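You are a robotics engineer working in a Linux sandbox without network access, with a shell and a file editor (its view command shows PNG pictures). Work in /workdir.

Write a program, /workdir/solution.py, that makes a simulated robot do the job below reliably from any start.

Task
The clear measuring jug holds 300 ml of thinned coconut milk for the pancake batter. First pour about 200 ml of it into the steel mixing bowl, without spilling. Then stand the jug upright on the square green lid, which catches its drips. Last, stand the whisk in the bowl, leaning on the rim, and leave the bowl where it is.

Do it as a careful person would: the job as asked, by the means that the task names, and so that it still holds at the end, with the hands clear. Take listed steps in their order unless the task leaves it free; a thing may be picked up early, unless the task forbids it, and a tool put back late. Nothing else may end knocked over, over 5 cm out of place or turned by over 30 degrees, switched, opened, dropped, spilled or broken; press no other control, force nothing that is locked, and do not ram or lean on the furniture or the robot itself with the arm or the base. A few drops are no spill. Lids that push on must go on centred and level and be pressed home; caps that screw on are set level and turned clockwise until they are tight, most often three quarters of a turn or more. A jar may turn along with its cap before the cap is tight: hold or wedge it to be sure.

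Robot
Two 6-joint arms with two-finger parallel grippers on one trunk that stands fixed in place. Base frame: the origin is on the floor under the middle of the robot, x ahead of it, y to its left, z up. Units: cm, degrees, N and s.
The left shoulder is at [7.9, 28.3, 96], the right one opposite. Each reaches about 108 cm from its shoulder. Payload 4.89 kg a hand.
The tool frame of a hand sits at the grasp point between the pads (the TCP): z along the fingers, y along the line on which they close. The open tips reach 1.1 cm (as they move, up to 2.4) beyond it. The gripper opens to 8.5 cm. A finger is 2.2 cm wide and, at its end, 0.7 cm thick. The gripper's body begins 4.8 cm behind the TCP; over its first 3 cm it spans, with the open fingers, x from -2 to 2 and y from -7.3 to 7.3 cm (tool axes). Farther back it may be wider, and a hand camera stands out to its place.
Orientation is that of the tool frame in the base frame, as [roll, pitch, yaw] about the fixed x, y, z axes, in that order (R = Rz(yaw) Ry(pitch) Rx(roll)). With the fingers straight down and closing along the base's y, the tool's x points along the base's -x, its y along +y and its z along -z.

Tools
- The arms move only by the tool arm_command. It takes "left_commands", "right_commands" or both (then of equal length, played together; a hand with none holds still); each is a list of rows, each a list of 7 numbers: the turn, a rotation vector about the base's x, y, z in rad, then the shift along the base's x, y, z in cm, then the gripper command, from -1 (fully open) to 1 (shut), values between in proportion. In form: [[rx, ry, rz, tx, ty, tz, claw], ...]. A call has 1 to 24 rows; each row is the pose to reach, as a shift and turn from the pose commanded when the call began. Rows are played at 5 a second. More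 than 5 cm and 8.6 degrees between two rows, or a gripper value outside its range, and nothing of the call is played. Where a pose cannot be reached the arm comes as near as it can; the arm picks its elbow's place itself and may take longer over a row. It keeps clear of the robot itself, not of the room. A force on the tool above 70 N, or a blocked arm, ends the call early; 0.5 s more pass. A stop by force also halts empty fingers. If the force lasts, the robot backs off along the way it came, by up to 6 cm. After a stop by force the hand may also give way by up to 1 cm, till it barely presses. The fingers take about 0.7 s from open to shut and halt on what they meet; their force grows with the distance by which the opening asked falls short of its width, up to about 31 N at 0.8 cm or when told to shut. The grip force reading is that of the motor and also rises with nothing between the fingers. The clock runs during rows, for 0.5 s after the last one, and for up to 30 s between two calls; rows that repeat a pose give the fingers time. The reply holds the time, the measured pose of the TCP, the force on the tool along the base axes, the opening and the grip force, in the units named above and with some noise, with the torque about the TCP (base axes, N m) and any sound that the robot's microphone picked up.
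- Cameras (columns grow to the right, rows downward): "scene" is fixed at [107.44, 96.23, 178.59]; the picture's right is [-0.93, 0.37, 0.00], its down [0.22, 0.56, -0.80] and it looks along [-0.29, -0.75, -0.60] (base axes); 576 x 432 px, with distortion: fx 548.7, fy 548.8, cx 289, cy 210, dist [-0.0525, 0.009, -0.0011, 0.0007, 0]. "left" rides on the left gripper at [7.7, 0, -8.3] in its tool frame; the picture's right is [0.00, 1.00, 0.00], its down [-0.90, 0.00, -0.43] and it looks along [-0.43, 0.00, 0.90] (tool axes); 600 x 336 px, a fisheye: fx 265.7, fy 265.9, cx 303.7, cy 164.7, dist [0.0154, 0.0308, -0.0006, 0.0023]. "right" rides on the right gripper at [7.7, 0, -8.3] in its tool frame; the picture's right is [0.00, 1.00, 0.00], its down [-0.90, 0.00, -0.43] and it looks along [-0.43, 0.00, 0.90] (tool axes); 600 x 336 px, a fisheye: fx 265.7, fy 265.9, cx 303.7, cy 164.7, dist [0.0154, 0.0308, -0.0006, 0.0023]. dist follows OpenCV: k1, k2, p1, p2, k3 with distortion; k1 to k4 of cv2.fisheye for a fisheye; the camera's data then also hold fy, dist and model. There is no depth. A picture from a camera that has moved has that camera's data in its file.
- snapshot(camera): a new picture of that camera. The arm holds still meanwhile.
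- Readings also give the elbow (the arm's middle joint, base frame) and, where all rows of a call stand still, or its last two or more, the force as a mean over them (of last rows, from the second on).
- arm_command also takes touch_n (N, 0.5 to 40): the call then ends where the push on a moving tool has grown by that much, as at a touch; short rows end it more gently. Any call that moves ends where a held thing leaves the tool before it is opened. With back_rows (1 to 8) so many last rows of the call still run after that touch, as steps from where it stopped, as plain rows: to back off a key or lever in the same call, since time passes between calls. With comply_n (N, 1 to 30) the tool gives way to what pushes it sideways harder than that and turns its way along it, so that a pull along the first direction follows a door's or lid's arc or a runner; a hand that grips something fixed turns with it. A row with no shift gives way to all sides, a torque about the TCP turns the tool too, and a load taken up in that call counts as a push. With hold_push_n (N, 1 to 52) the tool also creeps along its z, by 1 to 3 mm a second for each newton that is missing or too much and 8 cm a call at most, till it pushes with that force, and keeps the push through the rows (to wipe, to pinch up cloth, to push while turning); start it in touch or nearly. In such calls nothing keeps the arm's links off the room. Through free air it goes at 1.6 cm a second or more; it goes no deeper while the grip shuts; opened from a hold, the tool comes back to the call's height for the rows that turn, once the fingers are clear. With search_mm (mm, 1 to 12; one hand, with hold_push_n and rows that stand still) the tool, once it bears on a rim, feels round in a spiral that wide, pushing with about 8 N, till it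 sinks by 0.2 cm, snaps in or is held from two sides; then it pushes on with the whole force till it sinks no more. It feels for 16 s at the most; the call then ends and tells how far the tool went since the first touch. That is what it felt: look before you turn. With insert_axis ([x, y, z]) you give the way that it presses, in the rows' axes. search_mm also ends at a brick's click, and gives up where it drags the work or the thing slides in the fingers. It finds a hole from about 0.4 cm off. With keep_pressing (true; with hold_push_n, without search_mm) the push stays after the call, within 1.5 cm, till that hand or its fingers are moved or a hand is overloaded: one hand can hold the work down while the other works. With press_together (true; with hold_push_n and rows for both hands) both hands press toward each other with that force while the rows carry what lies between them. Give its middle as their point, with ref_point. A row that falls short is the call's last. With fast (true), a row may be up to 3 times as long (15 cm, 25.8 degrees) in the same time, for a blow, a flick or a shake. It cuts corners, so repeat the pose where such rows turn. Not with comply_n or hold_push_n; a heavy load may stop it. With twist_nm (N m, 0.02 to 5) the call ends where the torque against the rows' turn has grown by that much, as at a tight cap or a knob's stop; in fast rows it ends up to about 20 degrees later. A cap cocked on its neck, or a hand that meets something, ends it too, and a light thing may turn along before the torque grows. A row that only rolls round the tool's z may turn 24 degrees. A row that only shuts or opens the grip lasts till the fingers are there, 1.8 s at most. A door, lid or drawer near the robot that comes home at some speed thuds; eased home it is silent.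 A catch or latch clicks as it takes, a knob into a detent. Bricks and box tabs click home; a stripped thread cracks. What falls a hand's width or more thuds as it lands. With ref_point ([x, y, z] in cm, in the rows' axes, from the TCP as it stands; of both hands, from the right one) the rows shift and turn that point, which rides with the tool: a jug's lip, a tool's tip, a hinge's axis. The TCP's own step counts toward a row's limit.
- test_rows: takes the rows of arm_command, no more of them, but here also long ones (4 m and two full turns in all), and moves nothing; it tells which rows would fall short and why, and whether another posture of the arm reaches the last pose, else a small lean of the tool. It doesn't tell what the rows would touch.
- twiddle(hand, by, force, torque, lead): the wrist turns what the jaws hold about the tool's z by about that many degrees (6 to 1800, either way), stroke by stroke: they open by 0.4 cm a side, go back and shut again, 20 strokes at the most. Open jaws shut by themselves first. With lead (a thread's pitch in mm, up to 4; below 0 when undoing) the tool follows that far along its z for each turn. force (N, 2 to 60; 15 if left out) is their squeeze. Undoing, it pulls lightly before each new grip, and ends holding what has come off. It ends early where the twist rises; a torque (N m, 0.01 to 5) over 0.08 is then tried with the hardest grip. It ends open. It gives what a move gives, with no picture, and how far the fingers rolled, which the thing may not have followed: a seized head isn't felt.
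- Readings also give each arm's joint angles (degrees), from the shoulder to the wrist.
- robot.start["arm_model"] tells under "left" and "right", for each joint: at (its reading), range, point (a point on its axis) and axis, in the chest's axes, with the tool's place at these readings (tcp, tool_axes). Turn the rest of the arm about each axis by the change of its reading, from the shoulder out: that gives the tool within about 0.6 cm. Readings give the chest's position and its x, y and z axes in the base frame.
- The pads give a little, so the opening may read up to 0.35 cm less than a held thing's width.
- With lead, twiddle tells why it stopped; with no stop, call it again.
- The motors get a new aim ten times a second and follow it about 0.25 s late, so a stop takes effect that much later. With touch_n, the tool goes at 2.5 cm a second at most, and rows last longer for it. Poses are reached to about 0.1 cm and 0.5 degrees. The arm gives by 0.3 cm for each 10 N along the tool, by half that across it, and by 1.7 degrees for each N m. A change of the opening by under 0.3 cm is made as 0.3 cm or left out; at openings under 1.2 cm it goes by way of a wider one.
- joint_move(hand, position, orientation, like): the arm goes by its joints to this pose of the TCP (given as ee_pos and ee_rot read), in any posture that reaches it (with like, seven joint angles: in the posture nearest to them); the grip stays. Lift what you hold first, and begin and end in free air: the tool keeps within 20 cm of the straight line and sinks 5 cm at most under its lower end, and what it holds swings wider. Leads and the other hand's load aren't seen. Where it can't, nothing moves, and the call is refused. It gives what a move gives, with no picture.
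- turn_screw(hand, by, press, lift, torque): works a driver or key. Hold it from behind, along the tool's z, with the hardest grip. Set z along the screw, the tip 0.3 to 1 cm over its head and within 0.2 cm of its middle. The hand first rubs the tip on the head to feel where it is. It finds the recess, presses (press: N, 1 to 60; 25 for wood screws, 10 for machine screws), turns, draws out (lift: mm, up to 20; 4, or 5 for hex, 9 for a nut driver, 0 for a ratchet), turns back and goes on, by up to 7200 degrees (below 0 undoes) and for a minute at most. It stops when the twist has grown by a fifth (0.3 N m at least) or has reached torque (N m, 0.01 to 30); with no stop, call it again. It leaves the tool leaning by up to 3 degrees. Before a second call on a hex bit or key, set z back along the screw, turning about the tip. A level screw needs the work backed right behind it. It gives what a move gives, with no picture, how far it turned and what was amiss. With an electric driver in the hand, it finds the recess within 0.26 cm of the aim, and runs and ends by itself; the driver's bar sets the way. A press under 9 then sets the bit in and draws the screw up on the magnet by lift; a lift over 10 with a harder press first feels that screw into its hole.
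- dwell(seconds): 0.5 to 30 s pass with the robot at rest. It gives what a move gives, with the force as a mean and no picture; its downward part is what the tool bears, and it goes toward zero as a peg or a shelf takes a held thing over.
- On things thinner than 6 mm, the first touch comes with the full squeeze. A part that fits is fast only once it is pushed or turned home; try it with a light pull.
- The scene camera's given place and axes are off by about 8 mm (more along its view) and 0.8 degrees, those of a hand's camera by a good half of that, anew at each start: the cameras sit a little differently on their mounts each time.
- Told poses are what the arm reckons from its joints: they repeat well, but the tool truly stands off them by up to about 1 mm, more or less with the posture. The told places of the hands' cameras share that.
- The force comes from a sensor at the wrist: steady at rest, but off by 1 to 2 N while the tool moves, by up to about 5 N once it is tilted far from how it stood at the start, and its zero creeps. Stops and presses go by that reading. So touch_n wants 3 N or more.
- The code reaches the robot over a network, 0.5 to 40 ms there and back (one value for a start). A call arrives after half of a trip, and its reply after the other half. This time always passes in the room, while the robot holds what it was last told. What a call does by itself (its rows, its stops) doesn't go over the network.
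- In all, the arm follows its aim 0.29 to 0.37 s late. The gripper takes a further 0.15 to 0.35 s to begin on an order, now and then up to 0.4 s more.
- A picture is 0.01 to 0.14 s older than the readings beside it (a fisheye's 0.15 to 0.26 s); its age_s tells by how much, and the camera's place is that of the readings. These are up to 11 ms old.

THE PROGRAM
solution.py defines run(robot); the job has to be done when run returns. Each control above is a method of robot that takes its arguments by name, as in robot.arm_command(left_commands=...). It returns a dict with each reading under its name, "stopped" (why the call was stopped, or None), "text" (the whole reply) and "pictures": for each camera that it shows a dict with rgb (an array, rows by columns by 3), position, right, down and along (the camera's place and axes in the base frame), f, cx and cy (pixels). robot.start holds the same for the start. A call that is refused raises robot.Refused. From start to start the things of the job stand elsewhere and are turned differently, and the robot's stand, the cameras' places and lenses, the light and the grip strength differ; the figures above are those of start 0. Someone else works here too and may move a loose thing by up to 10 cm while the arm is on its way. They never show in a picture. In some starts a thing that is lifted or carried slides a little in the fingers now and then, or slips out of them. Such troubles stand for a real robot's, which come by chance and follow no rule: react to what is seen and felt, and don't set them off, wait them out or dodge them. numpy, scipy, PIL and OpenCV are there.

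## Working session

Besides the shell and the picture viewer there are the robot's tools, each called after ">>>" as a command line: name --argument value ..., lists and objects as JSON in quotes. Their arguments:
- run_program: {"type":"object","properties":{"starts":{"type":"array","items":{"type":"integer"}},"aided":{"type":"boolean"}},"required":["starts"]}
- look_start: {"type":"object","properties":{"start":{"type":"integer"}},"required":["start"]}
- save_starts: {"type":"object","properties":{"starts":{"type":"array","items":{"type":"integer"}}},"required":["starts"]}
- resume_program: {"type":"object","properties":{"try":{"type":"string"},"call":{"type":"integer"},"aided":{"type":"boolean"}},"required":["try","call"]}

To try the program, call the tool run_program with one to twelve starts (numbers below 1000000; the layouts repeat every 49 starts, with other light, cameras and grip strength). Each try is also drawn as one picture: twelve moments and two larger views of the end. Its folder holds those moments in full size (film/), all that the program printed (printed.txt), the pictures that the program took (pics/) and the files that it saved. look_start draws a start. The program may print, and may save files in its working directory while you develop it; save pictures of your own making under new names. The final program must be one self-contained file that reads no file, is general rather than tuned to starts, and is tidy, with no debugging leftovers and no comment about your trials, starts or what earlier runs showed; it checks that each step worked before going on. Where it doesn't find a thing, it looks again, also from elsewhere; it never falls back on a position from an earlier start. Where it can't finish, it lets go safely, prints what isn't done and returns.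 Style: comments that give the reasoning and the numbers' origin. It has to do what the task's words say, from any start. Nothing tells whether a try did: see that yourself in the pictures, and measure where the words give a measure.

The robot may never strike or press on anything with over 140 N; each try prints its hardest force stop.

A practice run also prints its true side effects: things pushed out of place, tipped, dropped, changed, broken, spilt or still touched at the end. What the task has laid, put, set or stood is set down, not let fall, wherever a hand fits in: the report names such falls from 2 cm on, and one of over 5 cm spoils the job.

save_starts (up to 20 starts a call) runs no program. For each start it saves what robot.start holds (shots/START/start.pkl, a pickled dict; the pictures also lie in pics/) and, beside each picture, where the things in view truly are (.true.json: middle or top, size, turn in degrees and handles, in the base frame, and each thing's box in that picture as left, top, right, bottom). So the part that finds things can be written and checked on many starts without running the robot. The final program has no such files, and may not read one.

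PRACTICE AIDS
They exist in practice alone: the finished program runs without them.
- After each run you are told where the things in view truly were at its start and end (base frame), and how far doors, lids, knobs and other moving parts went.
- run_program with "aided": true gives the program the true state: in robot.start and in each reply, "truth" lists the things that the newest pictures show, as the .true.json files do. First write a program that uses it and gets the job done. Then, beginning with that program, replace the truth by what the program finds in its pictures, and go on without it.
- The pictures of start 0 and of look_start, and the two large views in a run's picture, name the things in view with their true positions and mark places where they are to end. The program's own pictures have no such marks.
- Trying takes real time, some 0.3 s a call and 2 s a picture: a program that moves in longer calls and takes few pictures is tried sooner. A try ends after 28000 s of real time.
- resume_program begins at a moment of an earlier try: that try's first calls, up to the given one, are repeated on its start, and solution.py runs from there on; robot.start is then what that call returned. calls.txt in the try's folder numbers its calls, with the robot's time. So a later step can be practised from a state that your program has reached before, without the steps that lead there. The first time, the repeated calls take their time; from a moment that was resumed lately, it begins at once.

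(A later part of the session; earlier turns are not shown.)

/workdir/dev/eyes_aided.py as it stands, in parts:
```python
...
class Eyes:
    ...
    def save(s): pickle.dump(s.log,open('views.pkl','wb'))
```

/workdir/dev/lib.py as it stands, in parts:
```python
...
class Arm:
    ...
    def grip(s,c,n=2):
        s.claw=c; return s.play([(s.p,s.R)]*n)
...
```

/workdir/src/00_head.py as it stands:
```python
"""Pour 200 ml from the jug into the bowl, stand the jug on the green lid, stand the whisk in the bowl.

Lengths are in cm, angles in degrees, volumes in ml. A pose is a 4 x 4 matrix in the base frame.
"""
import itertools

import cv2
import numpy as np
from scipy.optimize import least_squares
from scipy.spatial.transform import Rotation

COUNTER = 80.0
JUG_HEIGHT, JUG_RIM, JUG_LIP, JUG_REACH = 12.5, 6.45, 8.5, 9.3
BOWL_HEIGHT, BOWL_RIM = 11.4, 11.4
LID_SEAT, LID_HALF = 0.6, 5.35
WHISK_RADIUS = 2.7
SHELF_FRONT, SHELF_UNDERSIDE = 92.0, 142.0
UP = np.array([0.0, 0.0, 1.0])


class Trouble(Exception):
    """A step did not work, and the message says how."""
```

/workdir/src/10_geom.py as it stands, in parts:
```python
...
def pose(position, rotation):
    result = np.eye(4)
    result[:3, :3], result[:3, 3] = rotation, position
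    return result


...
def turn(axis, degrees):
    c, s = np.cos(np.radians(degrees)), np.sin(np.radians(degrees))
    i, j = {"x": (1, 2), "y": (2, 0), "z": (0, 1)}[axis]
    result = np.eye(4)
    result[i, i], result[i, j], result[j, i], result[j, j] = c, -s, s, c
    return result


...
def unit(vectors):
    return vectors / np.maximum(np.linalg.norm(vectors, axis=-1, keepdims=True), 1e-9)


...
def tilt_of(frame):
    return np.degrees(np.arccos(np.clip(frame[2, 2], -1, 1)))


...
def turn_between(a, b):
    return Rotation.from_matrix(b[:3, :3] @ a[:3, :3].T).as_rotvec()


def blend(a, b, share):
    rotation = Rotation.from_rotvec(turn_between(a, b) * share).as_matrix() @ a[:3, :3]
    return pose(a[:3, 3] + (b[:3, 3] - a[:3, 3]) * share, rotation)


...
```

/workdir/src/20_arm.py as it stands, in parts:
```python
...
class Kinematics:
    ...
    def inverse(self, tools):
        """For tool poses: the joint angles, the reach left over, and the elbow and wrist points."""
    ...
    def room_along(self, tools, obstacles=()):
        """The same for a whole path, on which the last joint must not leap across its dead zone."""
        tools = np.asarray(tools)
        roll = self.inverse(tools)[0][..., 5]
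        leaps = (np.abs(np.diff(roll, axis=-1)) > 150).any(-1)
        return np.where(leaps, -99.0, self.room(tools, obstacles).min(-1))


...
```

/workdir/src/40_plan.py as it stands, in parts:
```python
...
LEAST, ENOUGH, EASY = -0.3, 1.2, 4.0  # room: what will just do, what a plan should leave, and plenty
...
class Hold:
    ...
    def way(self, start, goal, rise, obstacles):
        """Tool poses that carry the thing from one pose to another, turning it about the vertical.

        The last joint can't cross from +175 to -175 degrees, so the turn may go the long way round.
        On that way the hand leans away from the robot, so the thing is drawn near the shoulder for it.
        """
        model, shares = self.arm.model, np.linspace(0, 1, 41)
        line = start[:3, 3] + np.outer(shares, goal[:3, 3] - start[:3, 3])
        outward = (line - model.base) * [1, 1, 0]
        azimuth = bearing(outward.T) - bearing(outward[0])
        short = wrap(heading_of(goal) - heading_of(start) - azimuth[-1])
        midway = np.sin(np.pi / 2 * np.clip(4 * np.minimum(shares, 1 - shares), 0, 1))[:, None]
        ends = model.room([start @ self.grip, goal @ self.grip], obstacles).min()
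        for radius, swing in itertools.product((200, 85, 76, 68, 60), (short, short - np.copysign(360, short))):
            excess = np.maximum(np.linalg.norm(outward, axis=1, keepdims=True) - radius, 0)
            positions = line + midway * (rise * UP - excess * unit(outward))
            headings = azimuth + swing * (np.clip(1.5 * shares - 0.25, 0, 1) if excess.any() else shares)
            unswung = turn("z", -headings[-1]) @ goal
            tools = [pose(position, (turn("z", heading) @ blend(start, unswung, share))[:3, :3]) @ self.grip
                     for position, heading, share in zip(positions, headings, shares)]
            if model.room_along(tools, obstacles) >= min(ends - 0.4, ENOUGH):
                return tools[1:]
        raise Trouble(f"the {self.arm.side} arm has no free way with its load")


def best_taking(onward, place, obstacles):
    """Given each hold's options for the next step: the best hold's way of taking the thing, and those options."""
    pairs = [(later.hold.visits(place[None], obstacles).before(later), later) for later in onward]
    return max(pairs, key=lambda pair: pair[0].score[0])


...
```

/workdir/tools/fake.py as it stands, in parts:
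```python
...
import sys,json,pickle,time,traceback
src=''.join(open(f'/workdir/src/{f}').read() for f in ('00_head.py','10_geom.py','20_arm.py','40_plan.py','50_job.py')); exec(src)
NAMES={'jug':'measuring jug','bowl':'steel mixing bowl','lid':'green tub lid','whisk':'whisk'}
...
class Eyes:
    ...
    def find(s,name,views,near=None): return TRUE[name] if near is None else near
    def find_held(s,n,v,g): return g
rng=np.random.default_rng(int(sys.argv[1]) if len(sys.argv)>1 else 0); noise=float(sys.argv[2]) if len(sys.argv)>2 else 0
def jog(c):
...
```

```bash
cd /workdir && python - <<'E'
s=open('src/40_plan.py').read()
old=s[s.index("        ends = model.room([start @ self.grip"):s.index("def best_taking")]
new='''        ends = model.room([start @ self.grip, goal @ self.grip], obstacles).min()
        ways = []
        for radius, swing in itertools.product((200, 85, 76, 68, 60, 54), (short, short - np.copysign(360, short))):
            excess = np.maximum(np.linalg.norm(outward, axis=1, keepdims=True) - radius, 0)
            positions = line + midway * (rise * UP - excess * unit(outward))
            headings = azimuth + swing * (np.clip(1.5 * shares - 0.25, 0, 1) if excess.any() else shares)
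            unswung = turn("z", -headings[-1]) @ goal
            tools = [pose(position, (turn("z", heading) @ blend(start, unswung, share))[:3, :3]) @ self.grip
                     for position, heading, share in zip(positions, headings, shares)]
            ways.append((min(model.room_along(tools, obstacles), ends - 0.4, ENOUGH), tools[1:]))
        room, tools = max(ways, key=lambda way: way[0])  # of those that leave enough room, the most direct
        if room < min(ends - 0.5, LEAST):
            raise Trouble(f"the {self.arm.side} arm has no free way with its load")
        return tools


'''
s=s.replace(old,new); open('src/40_plan.py','w').write(s)
s=open('tools/fake.py').read()
s=s.replace("    def find_held(s,n,v,g): return g","    def find_held(s,n,v,g): return g\n    def save(s): pass")
open('tools/fake.py','w').write(s)
E
timeout 550 python tools/fake.py 2>&1 | cut -c1-220
```

```text
 0 167s 102 room 3.9 cpu 3.1 | jug R 9.0 q6 120 ->q6 150 5cm -25 | jug L 3.9 q6 150 ->q6 144 26cm -15 | whisk L 4.3 q6 104 ->q6 3 44cm -93
 1 137s 81 room -0.2 cpu 1.4 | jug L 4.0 q6 89 ->q6 -164 32cm 78 | whisk L 3.6 q6 116 ->q6 3 36cm -67
 2 145s 85 room 0.5 cpu 1.3 | jug L 1.9 q6 -120 ->q6 156 26cm -93 | whisk L 4.5 q6 -78 ->q6 -84 29cm 20
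 3 141s 83 room 0.2 cpu 1.1 | jug L 3.4 q6 86 ->q6 -156 21cm 102 | whisk L 5.1 q6 -90 ->q6 -50 36cm 45
 4 126s 79 room 2.6 cpu 1.1 | jug L 4.5 q6 97 ->q6 121 39cm -5 | whisk L 4.5 q6 -87 ->q6 -80 32cm 37
 5 163s 91 room 1.0 cpu 1.3 | jug L 2.7 q6 -136 ->q6 -163 32cm -45 | whisk L 3.7 q6 -108 ->q6 -83 29cm 57
 6 155s 97 room 1.9 cpu 2.6 | jug L 6.0 q6 154 ->q6 42 10cm -102 | jug L 5.8 q6 151 ->q6 105 52cm -75 | whisk L 6.2 q6 -25 ->q6 -27 51cm 38
 7 129s 79 room 1.2 cpu 1.0 | jug L 6.0 q6 129 ->q6 145 52cm -17 | whisk L 2.7 q6 123 ->q6 64 49cm -44
 8 145s 84 room 1.3 cpu 1.0 | jug L 4.2 q6 -117 ->q6 159 33cm -100 | whisk L 6.0 q6 145 ->q6 151 56cm 42
 9 134s 82 room 0.4 cpu 1.0 | jug L 3.7 q6 -132 ->q6 -155 40cm -48 | whisk L 4.5 q6 -47 ->q6 -47 43cm 27
10 134s 83 room 1.8 cpu 1.0 | jug L 1.8 q6 -166 ->q6 -159 20cm -5 | whisk L 6.6 q6 -59 ->q6 -56 29cm 33
11 164s 102 room 1.0 cpu 2.7 | jug R 4.5 q6 116 ->q6 135 10cm -12 | jug L 4.4 q6 -157 ->q6 -159 21cm -15 | whisk L 1.0 q6 -83 ->q6 -15 34cm 74
12 172s 104 room 0.9 cpu 3.2 | jug R 5.0 q6 157 ->q6 57 0cm 87 | jug L 0.9 q6 121 ->q6 145 36cm 0 | whisk L 5.0 q6 83 ->q6 79 44cm 8
13 171s 104 room 1.5 cpu 2.8 | jug R 4.2 q6 29 ->q6 100 5cm -62 | jug L 4.5 q6 -158 ->q6 -162 19cm -15 | whisk L 2.4 q6 -86 ->q6 -74 26cm 26
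14 169s 103 room 4.4 cpu 3.0 | jug R 5.4 q6 155 ->q6 21 16cm 127 | jug L 5.1 q6 85 ->q6 119 20cm 15 | whisk L 4.5 q6 -140 ->q6 -131 19cm 38
15 163s 101 room 0.3 cpu 2.4 | jug L 3.8 q6 152 ->q6 84 10cm -57 | jug L 4.3 q6 -159 ->q6 -159 44cm -30 | whisk L 4.5 q6 -138 ->q6 -80 41cm 95
16 139s 84 room 0.8 cpu 1.3 | jug L 3.8 q6 -143 ->q6 -166 46cm -50 | whisk L 4.5 q6 1 ->q6 84 39cm 114
17 137s 83 room 1.3 cpu 1.3 | jug R 4.0 q6 -131 ->q6 -155 29cm 10 | whisk L 7.7 q6 1 ->q6 6 31cm 33
18 145s 85 room 1.3 cpu 1.2 | jug L 5.0 q6 -125 ->q6 160 33cm -92 | whisk L 6.1 q6 115 ->q6 41 51cm -45
19 125s 79 room 1.5 cpu 1.1 | jug L 2.8 q6 83 ->q6 141 36cm 28 | whisk L 6.1 q6 -63 ->q6 -69 28cm 7
20 131s 81 room 1.2 cpu 1.1 | jug L 6.9 q6 116 ->q6 158 28cm 22 | whisk L 4.5 q6 102 ->q6 77 42cm -17
21 163s 90 room 1.3 cpu 1.1 | jug L 4.7 q6 -158 ->q6 -140 28cm 1 | whisk L 3.7 q6 67 ->q6 150 39cm 74
22 168s 101 room 3.3 cpu 2.7 | jug R 6.0 q6 -108 ->q6 -155 5cm 45 | jug L 3.8 q6 160 ->q6 145 28cm -30 | whisk L 3.3 q6 -52 ->q6 -25 39cm 39
23 144s 84 room 1.9 cpu 1.1 | jug L 3.3 q6 -149 ->q6 150 44cm -87 | whisk L 4.7 q6 -60 ->q6 -42 44cm 33
24 146s 84 room 2.1 cpu 1.3 | jug L 5.6 q6 -110 ->q6 153 37cm -113 | whisk L 6.5 q6 -108 ->q6 -86 47cm 59
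25 128s 81 room 2.0 cpu 1.2 | jug L 5.7 q6 84 ->q6 116 24cm 11 | whisk L 5.1 q6 123 ->q6 121 44cm 14
26 139s 84 room 2.5 cpu 1.2 | jug L 4.8 q6 -142 ->q6 -159 35cm -38 | whisk L 8.6 q6 102 ->q6 110 52cm 29
27 167s 101 room 1.3 cpu 3.0 | jug R 7.4 q6 98 ->q6 15 16cm 80 | jug L 3.4 q6 -158 ->q6 -161 20cm -15 | whisk L 2.2 q6 107 ->q6 2 30cm -64
28 139s 84 room 1.3 cpu 1.3 | jug L 3.7 q6 -161 ->q6 -92 29cm 43 | whisk L 6.6 q6 -65 ->q6 -60 35cm 42
29 131s 80 room 1.9 cpu 1.3 | jug L 4.3 q6 158 ->q6 128 26cm -39 | whisk L 4.3 q6 -60 ->q6 -66 31cm 18
30 172s 104 room 1.7 cpu 3.5 | jug R 6.3 q6 24 ->q6 131 0cm -94 | jug L 3.0 q6 144 ->q6 128 27cm -30 | whisk L 3.0 q6 65 ->q6 63 51cm 13
31 159s 99 room 2.7 cpu 2.5 | jug L 3.5 q6 143 ->q6 82 10cm -46 | jug L 4.1 q6 -160 ->q6 -145 44cm -15 | whisk L 8.1 q6 -24 ->q6 -24 35cm 16
32 147s 84 room 1.9 cpu 1.1 | jug L 3.4 q6 -161 ->q6 148 23cm -62 | whisk L 5.3 q6 -80 ->q6 -63 50cm 48
33 125s 79 room 2.3 cpu 1.1 | jug L 6.4 q6 113 ->q6 149 36cm 10 | whisk L 3.7 q6 -47 ->q6 -48 29cm 26
34 124s 79 room 4.8 cpu 1.1 | jug L 8.0 q6 86 ->q6 107 32cm -4 | whisk L 5.1 q6 91 ->q6 97 29cm 5
35 161s 100 room 2.0 cpu 2.4 | jug L 2.2 q6 142 ->q6 87 5cm -47 | jug L 3.6 q6 -160 ->q6 -157 29cm -15 | whisk L 4.8 q6 48 ->q6 141 25cm 69
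36 119s 70 room 3.5 cpu 2.3 | jug R 5.3 q6 155 ->q6 107 16cm 53 | jug L 2.7 q6 -159 !!! the left arm has no free way with its load ['stand_jug', 'carry', 'way']
37 126s 79 room 0.3 cpu 1.1 | jug L 3.4 q6 93 ->q6 130 21cm 19 | whisk L 6.7 q6 19 ->q6 15 47cm 22
38 168s 103 room 0.7 cpu 2.2 | jug R 6.5 q6 -129 ->q6 -154 5cm 21 | jug L 3.6 q6 151 ->q6 159 38cm -15 | whisk L 0.7 q6 -60 ->q6 -18 36cm 59
39 126s 79 room 1.8 cpu 1.0 | jug L 6.0 q6 126 ->q6 132 25cm -11 | whisk L 2.6 q6 -45 ->q6 -55 36cm 16
40 127s 79 room 2.1 cpu 1.0 | jug L 5.1 q6 134 ->q6 159 23cm 9 | whisk L 2.9 q6 125 ->q6 58 39cm -54
41 139s 82 room 1.5 cpu 1.0 | jug L 3.3 q6 -128 ->q6 135 59cm -130 | whisk L 4.5 q6 -63 ->q6 -69 40cm 31
42 172s 105 room 2.0 cpu 2.9 | jug R 6.3 q6 123 ->q6 146 0cm -22 | jug L 4.9 q6 -145 ->q6 -160 25cm -30 | whisk L 6.5 q6 -93 ->q6 -68 36cm 47
43 168s 99 room 0.1 cpu 2.6 | jug L 2.4 q6 160 ->q6 68 16cm -72 | jug L 3.7 q6 -101 ->q6 168 34cm -105 | whisk L 0.2 q6 115 ->q6 -3 33cm -83
44 127s 80 room 4.9 cpu 1.0 | jug L 7.9 q6 118 ->q6 146 30cm 7 | whisk L 8.6 q6 77 ->q6 73 30cm -9
45 128s 79 room 1.8 cpu 1.2 | jug L 5.3 q6 98 ->q6 126 33cm 4 | whisk L 2.2 q6 -94 ->q6 -71 34cm 50
46 166s 103 room 0.6 cpu 3.2 | jug R 4.3 q6 -43 ->q6 -158 0cm 100 | jug R 2.0 q6 -111 ->q6 -157 37cm 15 | whisk L 6.8 q6 -87 ->q6 -84 29cm 37
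47 129s 79 room 1.6 cpu 1.1 | jug L 1.6 q6 167 ->q6 146 39cm -44 | whisk L 2.8 q6 102 ->q6 53 38cm -43
48 126s 78 room 1.7 cpu 1.3 | jug L 4.8 q6 128 ->q6 114 44cm -42 | whisk L 4.5 q6 -41 ->q6 -46 41cm 17
```

```bash
cd /workdir && cat > /tmp/dbg.py <<'E'
import sys
sys.argv=['x','0','0','36']
src=open('/workdir/tools/fake.py').read()
src=src.replace("exec(src)","src=src.replace('        room, tools = max(ways','        if max(w[0] for w in ways)<-.3:\\n            print(ends,[round(float(w[0]),1) for w in ways]); print(start.round(1),goal.round(1),self.grip.round(2)); [print(model.room(w[1],obstacles).round(1), model.inverse(np.array(w[1]))[0][:,5].round()) for w in ways[-4:]]\\n        room, tools = max(ways'); exec(src)",1)
exec(src)
E
python /tmp/dbg.py
```

```text
4.100657473932547 [-99.0, -30.8, -99.0, -20.2, -99.0, -11.8, -99.0, -4.4, -99.0, -0.4, -99.0, -0.3]
[[-0.2 -1.  -0.1 93.7]
 [ 0.8 -0.3  0.5 -2.6]
 [-0.5 -0.   0.9 98.2]
 [ 0.   0.   0.   1. ]] [[  0.9  -0.5   0.   65. ]
 [  0.5   0.9   0.  -37.9]
 [  0.    0.    1.   94.1]
 [  0.    0.    0.    1. ]] [[-0.39 -0.91 -0.16 -5.4 ]
 [-0.71  0.4  -0.57  2.73]
 [ 0.58 -0.11 -0.8  11.4 ]
 [ 0.    0.    0.    1.  ]]
[ 3.8  3.5  3.2  2.8  2.5  2.2  1.7  0.8  0.  -0.7 -1.4 -2.1 -2.5 -1.8
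 -1.  -0.3  0.4  1.1  1.9  2.6  3.3  4.1  4.8  5.6  6.3  7.1  7.8  8.6
  9.3 10.  10.  10.  10.   9.9  9.8  9.7  9.6  9.5  9.4  4.3] [-161. -162. -162. -163. -164. -165. -167. -170. -172. -174. -176. -178.
  179.  177.  175.  173.  171.  169.  166.  164.  162.  160.  158.  155.
  153.  151.  149.  146.  144.  142.  140.  138.  137.  137.  139.  140.
  141.  142.  143.  143.]
[ 3.8  3.5  3.2  2.8  2.5  2.2  3.2  6.9  5.7  4.8  4.   3.4  1.3 -0.1
 -0.4  0.5  1.6  2.5  3.4  2.9  3.   3.8  5.3  7.5  9.1  9.6 10.  10.3
 10.6 10.5 10.5 10.6 10.2  9.9  9.8  9.7  9.6  9.5  9.4  4.3] [-161. -162. -162. -163. -164. -165. -162. -151. -140. -127. -112.  -97.
  -80.  -65.  -51.  -39.  -29.  -21.  -14.   -7.   -1.    5.   12.   18.
   25.   32.   41.   51.   64.   78.   95.  113.  131.  137.  139.  140.
  141.  142.  143.  143.]
[ 3.8  3.4  3.1  2.6  2.2  1.8  1.2  0.2 -0.7 -1.5 -2.2 -2.4 -1.6 -0.9
 -0.1  0.6  1.3  2.1  2.8  3.6  4.4  5.1  5.9  6.6  7.4  8.2  8.9  9.7
 10.1 10.1 10.1 10.1 10.1 10.   9.8  9.7  9.6  9.5  9.4  4.3] [-161. -162. -163. -164. -165. -167. -168. -171. -174. -177. -179.  179.
  177.  175.  172.  170.  168.  166.  163.  161.  159.  157.  154.  152.
  150.  148.  145.  143.  141.  138.  136.  135.  134.  135.  137.  139.
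  140.  142.  142.  143.]
[ 3.8  3.4  3.1  2.6  2.2  1.8  2.8  6.6  5.8  4.7  4.   3.3  1.2 -0.1
 -0.3  0.5  1.8  3.   4.1  5.5  6.8  7.3  7.9  8.5  9.   9.4  9.9 10.2
 10.5 10.7 10.4 10.6 10.2 10.   9.8  9.7  9.6  9.5  9.4  4.3] [-161. -162. -163. -164. -165. -167. -164. -152. -140. -127. -112.  -96.
  -80.  -64.  -51.  -39.  -30.  -21.  -14.   -8.   -1.    4.   10.   16.
   23.   30.   38.   48.   59.   73.   90.  109.  128.  135.  137.  139.
  140.  142.  142.  143.]
36 119s 70 room 3.5 cpu 2.8 | jug R 5.3 q6 155 ->q6 107 16cm 53 | jug L 2.7 q6 -159 !!! the left arm has no free way with its load ['stand_jug', 'carry', 'way']
```

```bash
cd /workdir && python - <<'E'
s=open('src/40_plan.py').read()
s=s.replace('''        ends = model.room([start @ self.grip, goal @ self.grip], obstacles).min()
''','''        tipping = np.clip(3 * shares - 2 * (tilt_of(goal) > tilt_of(start)), 0, 1)  # level for most of the way
        ends = model.room([start @ self.grip, goal @ self.grip], obstacles).min()
''')
s=s.replace("zip(positions, headings, shares)]","zip(positions, headings, tipping)]")
open('src/40_plan.py','w').write(s)
E
(timeout 550 python tools/fake.py 2>&1 | cut -c1-220 | awk '$5<0.8 || /!!!/') & (timeout 550 python tools/fake.py 1 6 2>&1 | cut -c1-220| awk '$5<0.3 || /!!!/' > /tmp/o2) ; wait; echo; cat /tmp/o2
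cat src/00_head.py src/10_geom.py src/20_arm.py dev/eyes_aided.py src/40_plan.py src/50_job.py > solution.py
```

```text
 1 41s 26 room 5.4 cpu 0.7 | jug L 4.0 q6 89 !!! the left arm has no free way with its load ['pour', 'carry', 'way']
 2 146s 85 room 0.5 cpu 1.3 | jug L 1.9 q6 -120 ->q6 156 26cm -93 | whisk L 4.5 q6 -78 ->q6 -84 29cm 20
 3 141s 83 room 0.2 cpu 1.3 | jug L 3.4 q6 86 ->q6 -156 21cm 102 | whisk L 5.1 q6 -90 ->q6 -50 36cm 45
 9 135s 82 room 0.4 cpu 1.3 | jug L 3.7 q6 -132 ->q6 -155 40cm -48 | whisk L 4.5 q6 -47 ->q6 -47 43cm 27
15 164s 101 room 0.3 cpu 3.1 | jug L 3.8 q6 152 ->q6 84 10cm -57 | jug L 4.3 q6 -159 ->q6 -159 44cm -30 | whisk L 4.5 q6 -138 ->q6 -80 41cm 95
27 116s 68 room -0.2 cpu 2.9 | jug R 7.4 q6 98 ->q6 15 16cm 80 | jug L 3.4 q6 -158 !!! the left arm has no free way with its load ['stand_jug', 'carry', 'way']
35 162s 100 room -0.1 cpu 2.7 | jug L 2.2 q6 142 ->q6 87 5cm -47 | jug L 3.6 q6 -160 ->q6 -157 29cm -15 | whisk L 4.8 q6 48 ->q6 141 25cm 69
37 127s 79 room 0.3 cpu 1.3 | jug L 3.4 q6 93 ->q6 130 21cm 19 | whisk L 6.7 q6 19 ->q6 15 47cm 22
38 170s 103 room 0.7 cpu 2.8 | jug R 6.5 q6 -129 ->q6 -154 5cm 21 | jug L 3.6 q6 151 ->q6 159 38cm -15 | whisk L 0.7 q6 -60 ->q6 -18 36cm 59
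43 170s 100 room 0.1 cpu 2.5 | jug L 2.4 q6 160 ->q6 68 16cm -72 | jug L 3.7 q6 -101 ->q6 168 34cm -105 | whisk L 0.2 q6 115 ->q6 -3 33cm -83
46 110s 67 room 1.5 cpu 3.2 | jug R 4.3 q6 -43 ->q6 -158 0cm 100 | jug R 2.0 q6 -111 !!! the right arm has no free way with its load ['stand_jug', 'carry', 'way']

 1 41s 26 room 4.4 cpu 0.8 | jug L 3.2 q6 69 !!! the left arm has no free way with its load ['pour', 'carry', 'way']
22 81s 48 room 3.6 cpu 2.4 | jug R 3.6 q6 -153 ->q6 -97 10cm -45 | jug L 3.3 q6 -155 !!! the left arm has no free way with its load ['pour', 'carry', 'way']
23 110s 62 room 1.3 cpu 1.0 | jug L 1.4 q6 -157 ->q6 167 50cm -65 !!! the whisk is out of reach ['stand_whisk']
38 104s 60 room 1.3 cpu 1.1 | jug L 1.4 q6 126 ->q6 -156 45cm 48 !!! the whisk is out of reach ['stand_whisk']
```

```bash
cd /workdir && python - <<'E'
s=open('src/40_plan.py').read()
old=s[s.index("        tipping = np.clip(3"):s.index("        room, tools = max(ways")]
new='''        ends = model.room([start @ self.grip, goal @ self.grip], obstacles).min()
        ways = []
        for radius, swing, tipping in itertools.product((200, 85, 76, 68, 60, 54), (short, short - np.copysign(360, short)),
                                                        (shares, 3 * shares, 3 * shares - 2)):
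            excess = np.maximum(np.linalg.norm(outward, axis=1, keepdims=True) - radius, 0)
            headings = azimuth + swing * (np.clip(1.5 * shares - 0.25, 0, 1) if excess.any() else shares)
            tip = np.outer(np.clip(tipping, 0, 1), turn_between(start, turn("z", -headings[-1]) @ goal))
            turns = Rotation.from_rotvec(np.outer(headings, UP), degrees=True) * Rotation.from_rotvec(tip)
            things = np.tile(start, (len(shares), 1, 1))
            things[:, :3, :3] = turns.as_matrix() @ start[:3, :3]
            things[:, :3, 3] = line + midway * (rise * UP - excess * unit(outward))
            tools = things @ self.grip
            ways.append((min(model.room_along(tools, obstacles), ends - 0.4, ENOUGH), list(tools[1:])))
'''
s=s.replace(old,new); open('src/40_plan.py','w').write(s)
E
(timeout 550 python tools/fake.py 2>&1 | cut -c1-220 | awk '$5<0.8 || /!!!/') & (timeout 550 python tools/fake.py 1 6 2>&1 | cut -c1-220| awk '$5<0.3 || /!!!/' > /tmp/o2) ; wait; echo; cat /tmp/o2
cat src/00_head.py src/10_geom.py src/20_arm.py dev/eyes_aided.py src/40_plan.py src/50_job.py > solution.py
```

```text
 1 137s 81 room -0.2 cpu 1.2 | jug L 4.0 q6 89 ->q6 -164 32cm 78 | whisk L 3.6 q6 116 ->q6 3 36cm -67
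 2 145s 85 room 0.5 cpu 1.3 | jug L 1.9 q6 -120 ->q6 156 26cm -93 | whisk L 4.5 q6 -78 ->q6 -84 29cm 20
 3 140s 83 room 0.2 cpu 1.3 | jug L 3.4 q6 86 ->q6 -156 21cm 102 | whisk L 5.1 q6 -90 ->q6 -50 36cm 45
 9 134s 82 room 0.4 cpu 1.3 | jug L 3.7 q6 -132 ->q6 -155 40cm -48 | whisk L 4.5 q6 -47 ->q6 -47 43cm 27
15 163s 101 room 0.3 cpu 2.7 | jug L 3.8 q6 152 ->q6 84 10cm -57 | jug L 4.3 q6 -159 ->q6 -159 44cm -30 | whisk L 4.5 q6 -138 ->q6 -80 41cm 95
37 126s 79 room 0.3 cpu 1.2 | jug L 3.4 q6 93 ->q6 130 21cm 19 | whisk L 6.7 q6 19 ->q6 15 47cm 22
38 168s 103 room 0.7 cpu 2.5 | jug R 6.5 q6 -129 ->q6 -154 5cm 21 | jug L 3.6 q6 151 ->q6 159 38cm -15 | whisk L 0.7 q6 -60 ->q6 -18 36cm 59
43 168s 99 room 0.1 cpu 2.5 | jug L 2.4 q6 160 ->q6 68 16cm -72 | jug L 3.7 q6 -101 ->q6 168 34cm -105 | whisk L 0.2 q6 115 ->q6 -3 33cm -83

 1 41s 26 room 4.4 cpu 0.8 | jug L 3.2 q6 69 !!! the left arm has no free way with its load ['pour', 'carry', 'way']
22 130s 78 room 1.7 cpu 2.5 | jug R 3.6 q6 -153 ->q6 -97 10cm -45 | jug L 3.3 q6 -155 ->q6 -163 34cm -30 !!! the whisk is out of reach ['stand_whisk']
23 109s 62 room 1.4 cpu 1.0 | jug L 1.4 q6 -157 ->q6 167 50cm -65 !!! the whisk is out of reach ['stand_whisk']
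38 104s 60 room 1.3 cpu 1.0 | jug L 1.4 q6 126 ->q6 -156 45cm 48 !!! the whisk is out of reach ['stand_whisk']
```

>>> run_program --starts '[0,1,2,3,5,6,8,11,12,21,43,46]' --aided true

```text
start 0: the program ran to its end; ended at 201 s after 141 calls; force stops 0; side effects: none; picture: runs/017_start0/film.png
truly, at the start (base frame, cm): measuring jug middle [87.0, -11.2, 86.3], turned 40.0 degrees; steel mixing bowl middle [93.0, 20.5, 85.7], turned 114.0 degrees; green tub lid middle [55.8, -13.3, 80.5], turned -90.0 degrees; whisk middle [57.8, 12.6, 82.7], turned -87.0 degrees; mixing bowl top [93.0, 20.5, 80.4], turned 114.0 degrees
truly, at the end (base frame, cm): measuring jug middle [56.7, -14.8, 87.1], turned 9.0 degrees; steel mixing bowl middle [93.0, 20.5, 85.7], turned 114.0 degrees; green tub lid middle [55.7, -13.3, 80.5], turned -90.0 degrees; whisk middle [98.9, 20.3, 90.0], turned 179.0 degrees; mixing bowl top [93.0, 20.5, 80.4], turned 114.0 degrees
truly, parts that move: kitchen scale tare button slides from 0 (shut) to 2 (open) mm: -0 at the start, -0 to -0 on the way, -0 at the end
held jug  [0.3 0.2 0.1] 1 0 3 0.48
held jug  [ 0.6  0.2 -0.7] 1 0 5 0.44
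ELSEWHERE jug [0.6 0.2] 5 11
held jug  [ 0.2 -0.1  0. ] 1 0 3 0.56
held jug v0 [ 1.3  0.2 -0.6] 44 42 9 0.48
held jug v61 [ 1.4  0.2 -0.6] 44 42 9 0.48
held jug v66 [ 1.4  0.2 -0.6] 44 42 9 0.48
held jug  [ 0.5 -1.3 -1.3] 9 0 8 0.48
ELSEWHERE jug [ 0.6 -1.6] 9 30
held whisk  [ 0.1  0.  -0.1] 0 0 -1 2.04
held whisk  [ 0.2 -0.1 -0.3] 42 40 -1 2.04

start 1: the program ran to its end; ended at 167 s after 116 calls; force stops 0; side effects: none; picture: runs/017_start1/film.png
truly, at the start (base frame, cm): measuring jug middle [89.8, -4.1, 86.3], turned -168.0 degrees; steel mixing bowl middle [98.8, 23.8, 85.7], turned 177.0 degrees; green tub lid middle [70.4, -29.1, 80.5], turned 134.0 degrees; whisk middle [58.8, 8.1, 82.7], turned 67.0 degrees; mixing bowl top [98.8, 23.8, 80.4], turned 177.0 degrees
truly, at the end (base frame, cm): measuring jug middle [70.6, -29.2, 87.0], turned -95.0 degrees; steel mixing bowl middle [98.8, 23.8, 85.7], turned 177.0 degrees; green tub lid middle [70.6, -28.7, 80.5], turned 131.0 degrees; whisk middle [92.9, 24.1, 90.0], turned -1.0 degrees; mixing bowl top [98.8, 23.8, 80.4], turned 177.0 degrees
truly, parts that move: kitchen scale tare button slides from 0 (shut) to 2 (open) mm: -0 at the start, -0 to -0 on the way, -0 at the end
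held jug  [-0.1  0.   0. ] 0 0 0 0.67
held jug v0 [ 0.1 -0.1  0.1] 42 42 -1 0.67
held jug v61 [ 0.1 -0.1  0.1] 42 42 -1 0.67
held jug v66 [ 0.1 -0.1  0.1] 42 42 -1 0.67
held jug  [ 0.1 -0.1 -0.1] 1 0 -1 0.67
MOVED green tub lid [70.4, -29.1, 80.5] [70.6, -28.7, 80.5] 26
held whisk  [-0.1  0.1  0. ] 0 0 0 2.05
held whisk  [-0.   0.2  0. ] 40 40 0 2.05

start 2: the program ran to its end; ended at 180 s after 121 calls; force stops 0; side effects: none; picture: runs/017_start2/film.png
truly, at the start (base frame, cm): measuring jug middle [83.6, -21.9, 86.3], turned 93.0 degrees; steel mixing bowl middle [87.0, 21.3, 85.7], turned 155.0 degrees; green tub lid middle [59.2, -29.9, 80.5], turned 14.0 degrees; whisk middle [58.3, 9.7, 82.7], turned 70.0 degrees; mixing bowl top [87.0, 21.3, 80.4], turned 155.0 degrees
truly, at the end (base frame, cm): measuring jug middle [59.7, -30.0, 86.9], turned -1.0 degrees; steel mixing bowl middle [87.0, 21.3, 85.7], turned 155.0 degrees; green tub lid middle [59.0, -30.0, 80.5], turned 14.0 degrees; whisk middle [87.0, 15.4, 90.0], turned 90.0 degrees; mixing bowl top [87.0, 21.3, 80.4], turned 155.0 degrees
truly, parts that move: kitchen scale tare button slides from 0 (shut) to 2 (open) mm: -0 at the start, -0 to -0 on the way, -0 at the end
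held jug  [-0.1  0.1  0. ] 1 0 -1 0.67
held jug v0 [ 0.1 -0.1 -0. ] 42 42 -1 0.64
held jug v61 [ 0.1  0.  -0. ] 42 42 -1 0.67
held jug v66 [ 0.2 -0.1 -0. ] 42 42 -1 0.67
held jug  [ 0.  -0.2 -0.1] 1 0 -1 0.64
held whisk  [-0.1 -0.  -0.1] 0 0 -1 2.05
held whisk  [-0.1 -0.1 -0.1] 40 40 -1 2.05

start 3: the program ran to its end; ended at 170 s after 119 calls; force stops 0; side effects: none; picture: runs/017_start3/film.png
truly, at the start (base frame, cm): measuring jug middle [86.3, -10.1, 86.3], turned -177.0 degrees; steel mixing bowl middle [93.2, 25.1, 85.7], turned 139.0 degrees; green tub lid middle [66.0, -4.9, 80.5], turned -95.0 degrees; whisk middle [61.5, 17.6, 82.7], turned 75.0 degrees; mixing bowl top [93.2, 25.1, 80.4], turned 139.0 degrees
truly, at the end (base frame, cm): measuring jug middle [67.1, -5.0, 87.0], turned -71.0 degrees; steel mixing bowl middle [93.2, 25.1, 85.7], turned 139.0 degrees; green tub lid middle [66.2, -4.5, 80.5], turned -96.0 degrees; whisk middle [96.0, 19.9, 90.0], turned 119.0 degrees; mixing bowl top [93.2, 25.1, 80.4], turned 139.0 degrees
truly, parts that move: kitchen scale tare button slides from 0 (shut) to 2 (open) mm: -0 at the start, -0 to -0 on the way, -0 at the end
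held jug  [-0.3 -0.3  0. ] 0 0 -5 0.57
held jug v0 [ 0.9 -0.7 -0.8] 42 42 -2 0.49
held jug v61 [ 1.  -0.8 -1. ] 42 42 -1 0.43
held jug v66 [ 0.9 -1.  -1.2] 42 42 4 0.41
held jug  [ 0.7 -0.1 -2.4] 2 0 4 0.35
MOVED green tub lid [66.0, -4.9, 80.5] [66.2, -4.5, 80.5] 25
ELSEWHERE jug [1.  0.2] 4 26
held whisk  [-0.1  0.  -0.1] 0 0 -1 2.05
held whisk  [-0.1 -0.  -0.1] 40 40 -1 2.05

start 5: the program ran to its end; ended at 192 s after 127 calls; force stops 0; side effects: none; picture: runs/017_start5/film.png
truly, at the start (base frame, cm): measuring jug middle [94.1, -5.6, 86.3], turned 90.0 degrees; steel mixing bowl middle [87.5, 19.5, 85.7], turned -82.0 degrees; green tub lid middle [76.4, -33.2, 80.5], turned 88.0 degrees; whisk middle [68.2, -10.2, 82.7], turned 33.0 degrees; mixing bowl top [87.5, 19.5, 80.4], turned -82.0 degrees
truly, at the end (base frame, cm): measuring jug middle [76.8, -32.8, 87.0], turned 46.0 degrees; steel mixing bowl middle [87.5, 19.5, 85.7], turned -82.0 degrees; green tub lid middle [76.4, -33.2, 80.5], turned 89.0 degrees; whisk middle [87.5, 13.6, 90.0], turned 89.0 degrees; mixing bowl top [87.5, 19.5, 80.4], turned -82.0 degrees
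truly, parts that move: kitchen scale tare button slides from 0 (shut) to 2 (open) mm: -0 at the start, -0 to -0 on the way, -0 at the end
held jug  [-0.1  0.2  0. ] 0 0 1 0.65
held jug v0 [-0.   0.1  0.1] 42 42 1 0.65
held jug v61 [0.1 0.2 0.1] 42 42 1 0.65
held jug v66 [ 0.1  0.2 -0. ] 42 42 2 0.65
held jug  [ 0.1  0.2 -0.1] 1 0 1 0.65
held whisk  [-0.1  0.1 -0.1] 0 0 -1 2.05
held whisk  [-0.1 -0.1 -0.1] 40 40 -1 2.05

start 6: the program ran to its end; ended at 166 s after 116 calls; force stops 0; side effects: none; picture: runs/017_start6/film.png
truly, at the start (base frame, cm): measuring jug middle [95.0, 21.0, 86.3], turned -3.0 degrees; steel mixing bowl middle [83.0, 48.3, 85.7], turned -70.0 degrees; green tub lid middle [62.5, -30.7, 80.5], turned -16.0 degrees; whisk middle [61.8, 3.9, 82.7], turned 127.0 degrees; mixing bowl top [83.0, 48.3, 80.4], turned -70.0 degrees
truly, at the end (base frame, cm): measuring jug middle [61.8, -31.2, 87.0], turned 177.0 degrees; steel mixing bowl middle [83.0, 48.3, 85.7], turned -70.0 degrees; green tub lid middle [62.5, -30.7, 80.5], turned -16.0 degrees; whisk middle [61.7, 3.5, 82.7], turned 128.0 degrees; mixing bowl top [83.0, 48.3, 80.4], turned -70.0 degrees; square tub middle [84.5, -34.5, 84.1], turned -82.0 degrees; open coconut milk pack middle [105.4, -12.0, 83.2], turned -68.0 degrees
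truly, parts that move: kitchen scale tare button slides from 0 (shut) to 2 (open) mm: -0 at the start, -0 to -0 on the way, -0 at the end
held jug  [0.5 0.  0. ] 0 0 -2 0.51
held jug  [ 0.1 -0.6 -0.8] 1 0 -3 0.51
ELSEWHERE jug [ 0.1 -0.6] -3 11
held jug  [ 0.2 -0.4  0. ] 0 0 -4 0.57
held jug v0 [ 0.3 -0.3  0.2] 42 42 -6 0.57
held jug v61 [ 0.3 -0.3  0.2] 42 42 -6 0.57
held jug v66 [ 0.3 -0.3  0.2] 42 42 -6 0.57
held jug  [-0.2 -0.5 -0.3] 1 0 -5 0.57
ELSEWHERE jug [-0.4 -0.5] -3 30
TROUBLE the left arm stopped: stopped in row 4 (left hand): the held thing left the tool; the commanded pose is now the measured one

start 8: the program ran to its end; ended at 174 s after 119 calls; force stops 0; side effects: none; picture: runs/017_start8/film.png
truly, at the start (base frame, cm): measuring jug middle [86.3, -13.8, 86.3], turned 100.0 degrees; steel mixing bowl middle [95.7, 42.4, 85.7], turned -157.0 degrees; green tub lid middle [63.9, -37.7, 80.5], turned 83.0 degrees; whisk middle [65.3, -6.7, 82.7], turned -57.0 degrees; mixing bowl top [95.7, 42.4, 80.4], turned -157.0 degrees
truly, at the end (base frame, cm): measuring jug middle [64.4, -37.6, 87.0], turned 1.0 degrees; steel mixing bowl middle [95.7, 42.4, 85.7], turned -157.0 degrees; green tub lid middle [63.9, -37.7, 80.5], turned 83.0 degrees; whisk middle [90.1, 44.2, 90.0], turned -17.0 degrees; mixing bowl top [95.7, 42.4, 80.4], turned -157.0 degrees
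truly, parts that move: kitchen scale tare button slides from 0 (shut) to 2 (open) mm: -0 at the start, -0 to -0 on the way, -0 at the end
held jug  [-0.1  0.2 -0.1] 0 0 0 0.69
held jug v0 [-0.   0.1 -0. ] 42 42 1 0.64
held jug v61 [-0.   0.1  0.1] 42 42 1 0.64
held jug v66 [-0.   0.2 -0. ] 42 42 1 0.64
held jug  [ 0.2  0.1 -0.1] 0 0 1 0.64
held whisk  [ 0.1 -0.  -0.1] 0 0 0 2.05
held whisk  [-0.   0.2 -0.1] 40 40 -1 2.05

start 11: the program ran to its end; ended at 208 s after 141 calls; force stops 0; side effects: none; picture: runs/017_start11/film.png
truly, at the start (base frame, cm): measuring jug middle [85.9, -21.2, 86.3], turned -108.0 degrees; steel mixing bowl middle [94.6, 14.3, 85.7], turned -176.0 degrees; green tub lid middle [65.5, -26.7, 80.5], turned 46.0 degrees; whisk middle [67.0, 8.7, 82.7], turned 76.0 degrees; mixing bowl top [94.6, 14.3, 80.4], turned -176.0 degrees
truly, at the end (base frame, cm): measuring jug middle [64.5, -26.7, 87.0], turned -120.0 degrees; steel mixing bowl middle [94.6, 14.3, 85.7], turned -176.0 degrees; green tub lid middle [64.7, -26.1, 80.5], turned 54.0 degrees; whisk middle [99.6, 11.2, 90.0], turned 149.0 degrees; mixing bowl top [94.6, 14.3, 80.4], turned -176.0 degrees
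truly, parts that move: kitchen scale tare button slides from 0 (shut) to 2 (open) mm: -0 at the start, -0 to -0 on the way, -0 at the end; kitchen timer dial turns from 0 (shut) to 355 (open) degrees: 0 at the start, 0 to 0 on the way, 0 at the end
held jug  [ 0.  -0.1 -0.1] 1 0 2 0.55
held jug  [-0.  -0.1 -0.3] 2 0 2 0.55
held jug  [-0.1 -0.1  0. ] 1 0 2 0.65
held jug v0 [-0.   0.1  0.1] 41 42 2 0.65
held jug v61 [-0.  -0.   0.1] 42 42 2 0.65
held jug v66 [-0.  -0.   0.1] 41 42 2 0.65
held jug  [-0.1 -0.1 -0.1] 1 0 1 0.65
MOVED green tub lid [65.5, -26.5, 80.5] [64.7, -26.1, 80.5] 30
held whisk  [-0.1  0.   0. ] 0 0 -1 2.04
held whisk  [-0.1 -0.1 -0.1] 40 40 -1 2.04

start 12: the program ran to its end; ended at 190 s after 125 calls; force stops 0; side effects: none; picture: runs/017_start12/film.png
truly, at the start (base frame, cm): measuring jug middle [88.4, -9.4, 86.3], turned 78.0 degrees; steel mixing bowl middle [84.2, 41.0, 85.7], turned 65.0 degrees; green tub lid middle [70.1, -41.3, 80.5], turned -118.0 degrees; whisk middle [59.3, 12.3, 82.7], turned -98.0 degrees; mixing bowl top [84.2, 41.0, 80.4], turned 65.0 degrees
truly, at the end (base frame, cm): measuring jug middle [69.9, -42.2, 87.1], turned 160.0 degrees; steel mixing bowl middle [84.2, 41.0, 85.7], turned 65.0 degrees; green tub lid middle [70.1, -41.3, 80.5], turned -118.0 degrees; whisk middle [59.4, 12.7, 82.7], turned -98.0 degrees; mixing bowl top [84.2, 41.0, 80.4], turned 65.0 degrees
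truly, parts that move: kitchen scale tare button slides from 0 (shut) to 2 (open) mm: -0 at the start, -0 to -0 on the way, -0 at the end
held jug  [0.3 0.3 0. ] 0 0 3 0.53
held jug  [-0.4  0.4  0. ] 0 0 4 0.53
held jug  [ 0.  -0.1 -0.6] 2 0 -1 0.6
held jug v0 [-0.2 -0.3 -0.4] 41 42 -2 0.6
held jug v61 [-0.2 -0.2 -0.4] 41 42 -2 0.6
held jug v66 [ 0.1 -0.5 -0.6] 40 42 -3 0.55
held jug  [ 0.1 -0.9 -0.8] 9 0 -4 0.53
ELSEWHERE jug [ 0.1 -1. ] -5 30
held whisk  [ 0.1  0.4 -4. ] 0 0 0 0.0
TROUBLE the left arm stopped: stopped in row 1 (left hand): the held thing left the tool; the commanded pose is now the measured one

start 21: the program ran to its end; ended at 170 s after 106 calls; force stops 0; side effects: none; picture: runs/017_start21/film.png
truly, at the start (base frame, cm): measuring jug middle [84.1, -20.5, 86.3], turned 59.0 degrees; steel mixing bowl middle [97.0, 20.7, 85.7], turned -152.0 degrees; green tub lid middle [64.0, -40.5, 80.5], turned -142.0 degrees; whisk middle [56.7, 4.7, 82.7], turned -104.0 degrees; mixing bowl top [97.0, 20.7, 80.4], turned -152.0 degrees
truly, at the end (base frame, cm): measuring jug middle [64.6, -40.3, 87.0], turned 61.0 degrees; steel mixing bowl middle [97.0, 20.7, 85.7], turned -152.0 degrees; green tub lid middle [64.0, -40.5, 80.5], turned -142.0 degrees; whisk middle [56.6, 12.2, 81.8], turned -104.0 degrees; mixing bowl top [97.0, 20.7, 80.4], turned -152.0 degrees
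truly, parts that move: kitchen scale tare button slides from 0 (shut) to 2 (open) mm: -0 at the start, -0 to -0 on the way, -0 at the end
held jug  [-0.1  0.1  0. ] 0 0 0 0.68
held jug v0 [-0.  0. -0.] 42 42 0 0.68
held jug v61 [-0.   0.1 -0. ] 42 42 0 0.68
held jug v66 [ 0.1  0.  -0. ] 42 42 1 0.68
held jug  [ 0.3 -0.  -0.5] 3 0 4 0.59
held whisk  [ 0.1  0.  -0.1] 0 0 -1 2.03
TROUBLE the left arm stopped: stopped in row 7 (left hand): the held thing left the tool; the commanded pose is now the measured one

start 43: the program ran to its end; ended at 182 s after 120 calls; force stops 0; side effects: none; picture: runs/017_start43/film.png
truly, at the start (base frame, cm): measuring jug middle [103.4, 1.3, 86.3], turned -168.0 degrees; steel mixing bowl middle [104.1, 32.8, 85.7], turned -94.0 degrees; green tub lid middle [73.7, -31.3, 80.5], turned -101.0 degrees; whisk middle [63.9, 26.5, 82.7], turned 83.0 degrees; mixing bowl top [104.1, 32.8, 80.4], turned -94.0 degrees
truly, at the end (base frame, cm): measuring jug middle [74.1, -31.7, 87.0], turned 22.0 degrees; steel mixing bowl middle [104.1, 32.8, 85.7], turned -94.0 degrees; green tub lid middle [73.7, -31.4, 80.5], turned -101.0 degrees; whisk middle [62.8, 26.1, 82.7], turned 82.0 degrees; mixing bowl top [104.1, 32.8, 80.4], turned -94.0 degrees
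truly, parts that move: kitchen scale tare button slides from 0 (shut) to 2 (open) mm: -0 at the start, -0 to -0 on the way, -0 at the end
held jug  [-0.6  0.  -0.2] 1 0 6 0.83
held jug  [-0.1  0.6 -0.1] 2 0 6 0.83
held jug  [-0.2  0.1  0. ] 1 0 -1 0.67
held jug v0 [ 0.5  0.7 -0.8] 42 42 3 0.58
held jug v61 [ 0.6  0.6 -0.7] 42 42 3 0.58
held jug v66 [ 0.6  0.6 -0.8] 41 42 3 0.58
held jug  [ 0.1 -0.4 -1.7] 1 0 6 0.48
held whisk  [-0.1 -0.   0. ] 0 0 -1 2.05
TROUBLE the left arm stopped: stopped in row 4 (left hand): the held thing left the tool; the commanded pose is now the measured one

start 46: the program ran to its end; ended at 206 s after 143 calls; force stops 0; side effects: none; picture: runs/017_start46/film.png
truly, at the start (base frame, cm): measuring jug middle [81.5, -15.2, 86.3], turned -85.0 degrees; steel mixing bowl middle [81.6, 21.3, 85.7], turned -80.0 degrees; green tub lid middle [65.2, -47.9, 80.5], turned -89.0 degrees; whisk middle [55.7, 0.2, 82.7], turned 53.0 degrees; mixing bowl top [81.6, 21.3, 80.4], turned -80.0 degrees
truly, at the end (base frame, cm): measuring jug middle [65.7, -47.7, 87.0], turned 33.0 degrees; steel mixing bowl middle [81.6, 21.3, 85.7], turned -80.0 degrees; green tub lid middle [65.1, -48.0, 80.5], turned -89.0 degrees; whisk middle [81.6, 15.4, 90.0], turned 89.0 degrees; mixing bowl top [81.6, 21.3, 80.4], turned -80.0 degrees
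truly, parts that move: kitchen scale tare button slides from 0 (shut) to 2 (open) mm: -0 at the start, -0 to -0 on the way, -0 at the end; kitchen timer dial turns from 0 (shut) to 355 (open) degrees: 0 at the start, 0 to 0 on the way, 0 at the end
held jug  [ 0.1 -0.4  0. ] 0 0 -2 0.55
held jug  [0.4 0.3 0.1] 0 0 -2 0.55
held jug  [0.  0.3 0. ] 0 0 -1 0.67
held jug v0 [ 0.   0.4 -0.1] 42 42 2 0.59
held jug v61 [ 0.   0.4 -0. ] 42 42 2 0.59
held jug v66 [ 0.   0.3 -0.1] 42 42 2 0.59
held jug  [ 0.3  0.  -0.2] 1 0 2 0.59
held whisk  [-0.1  0.1 -0.1] 0 0 0 2.04
held whisk  [ 0.1 -0.3 -0.4] 43 40 0 2.04
```

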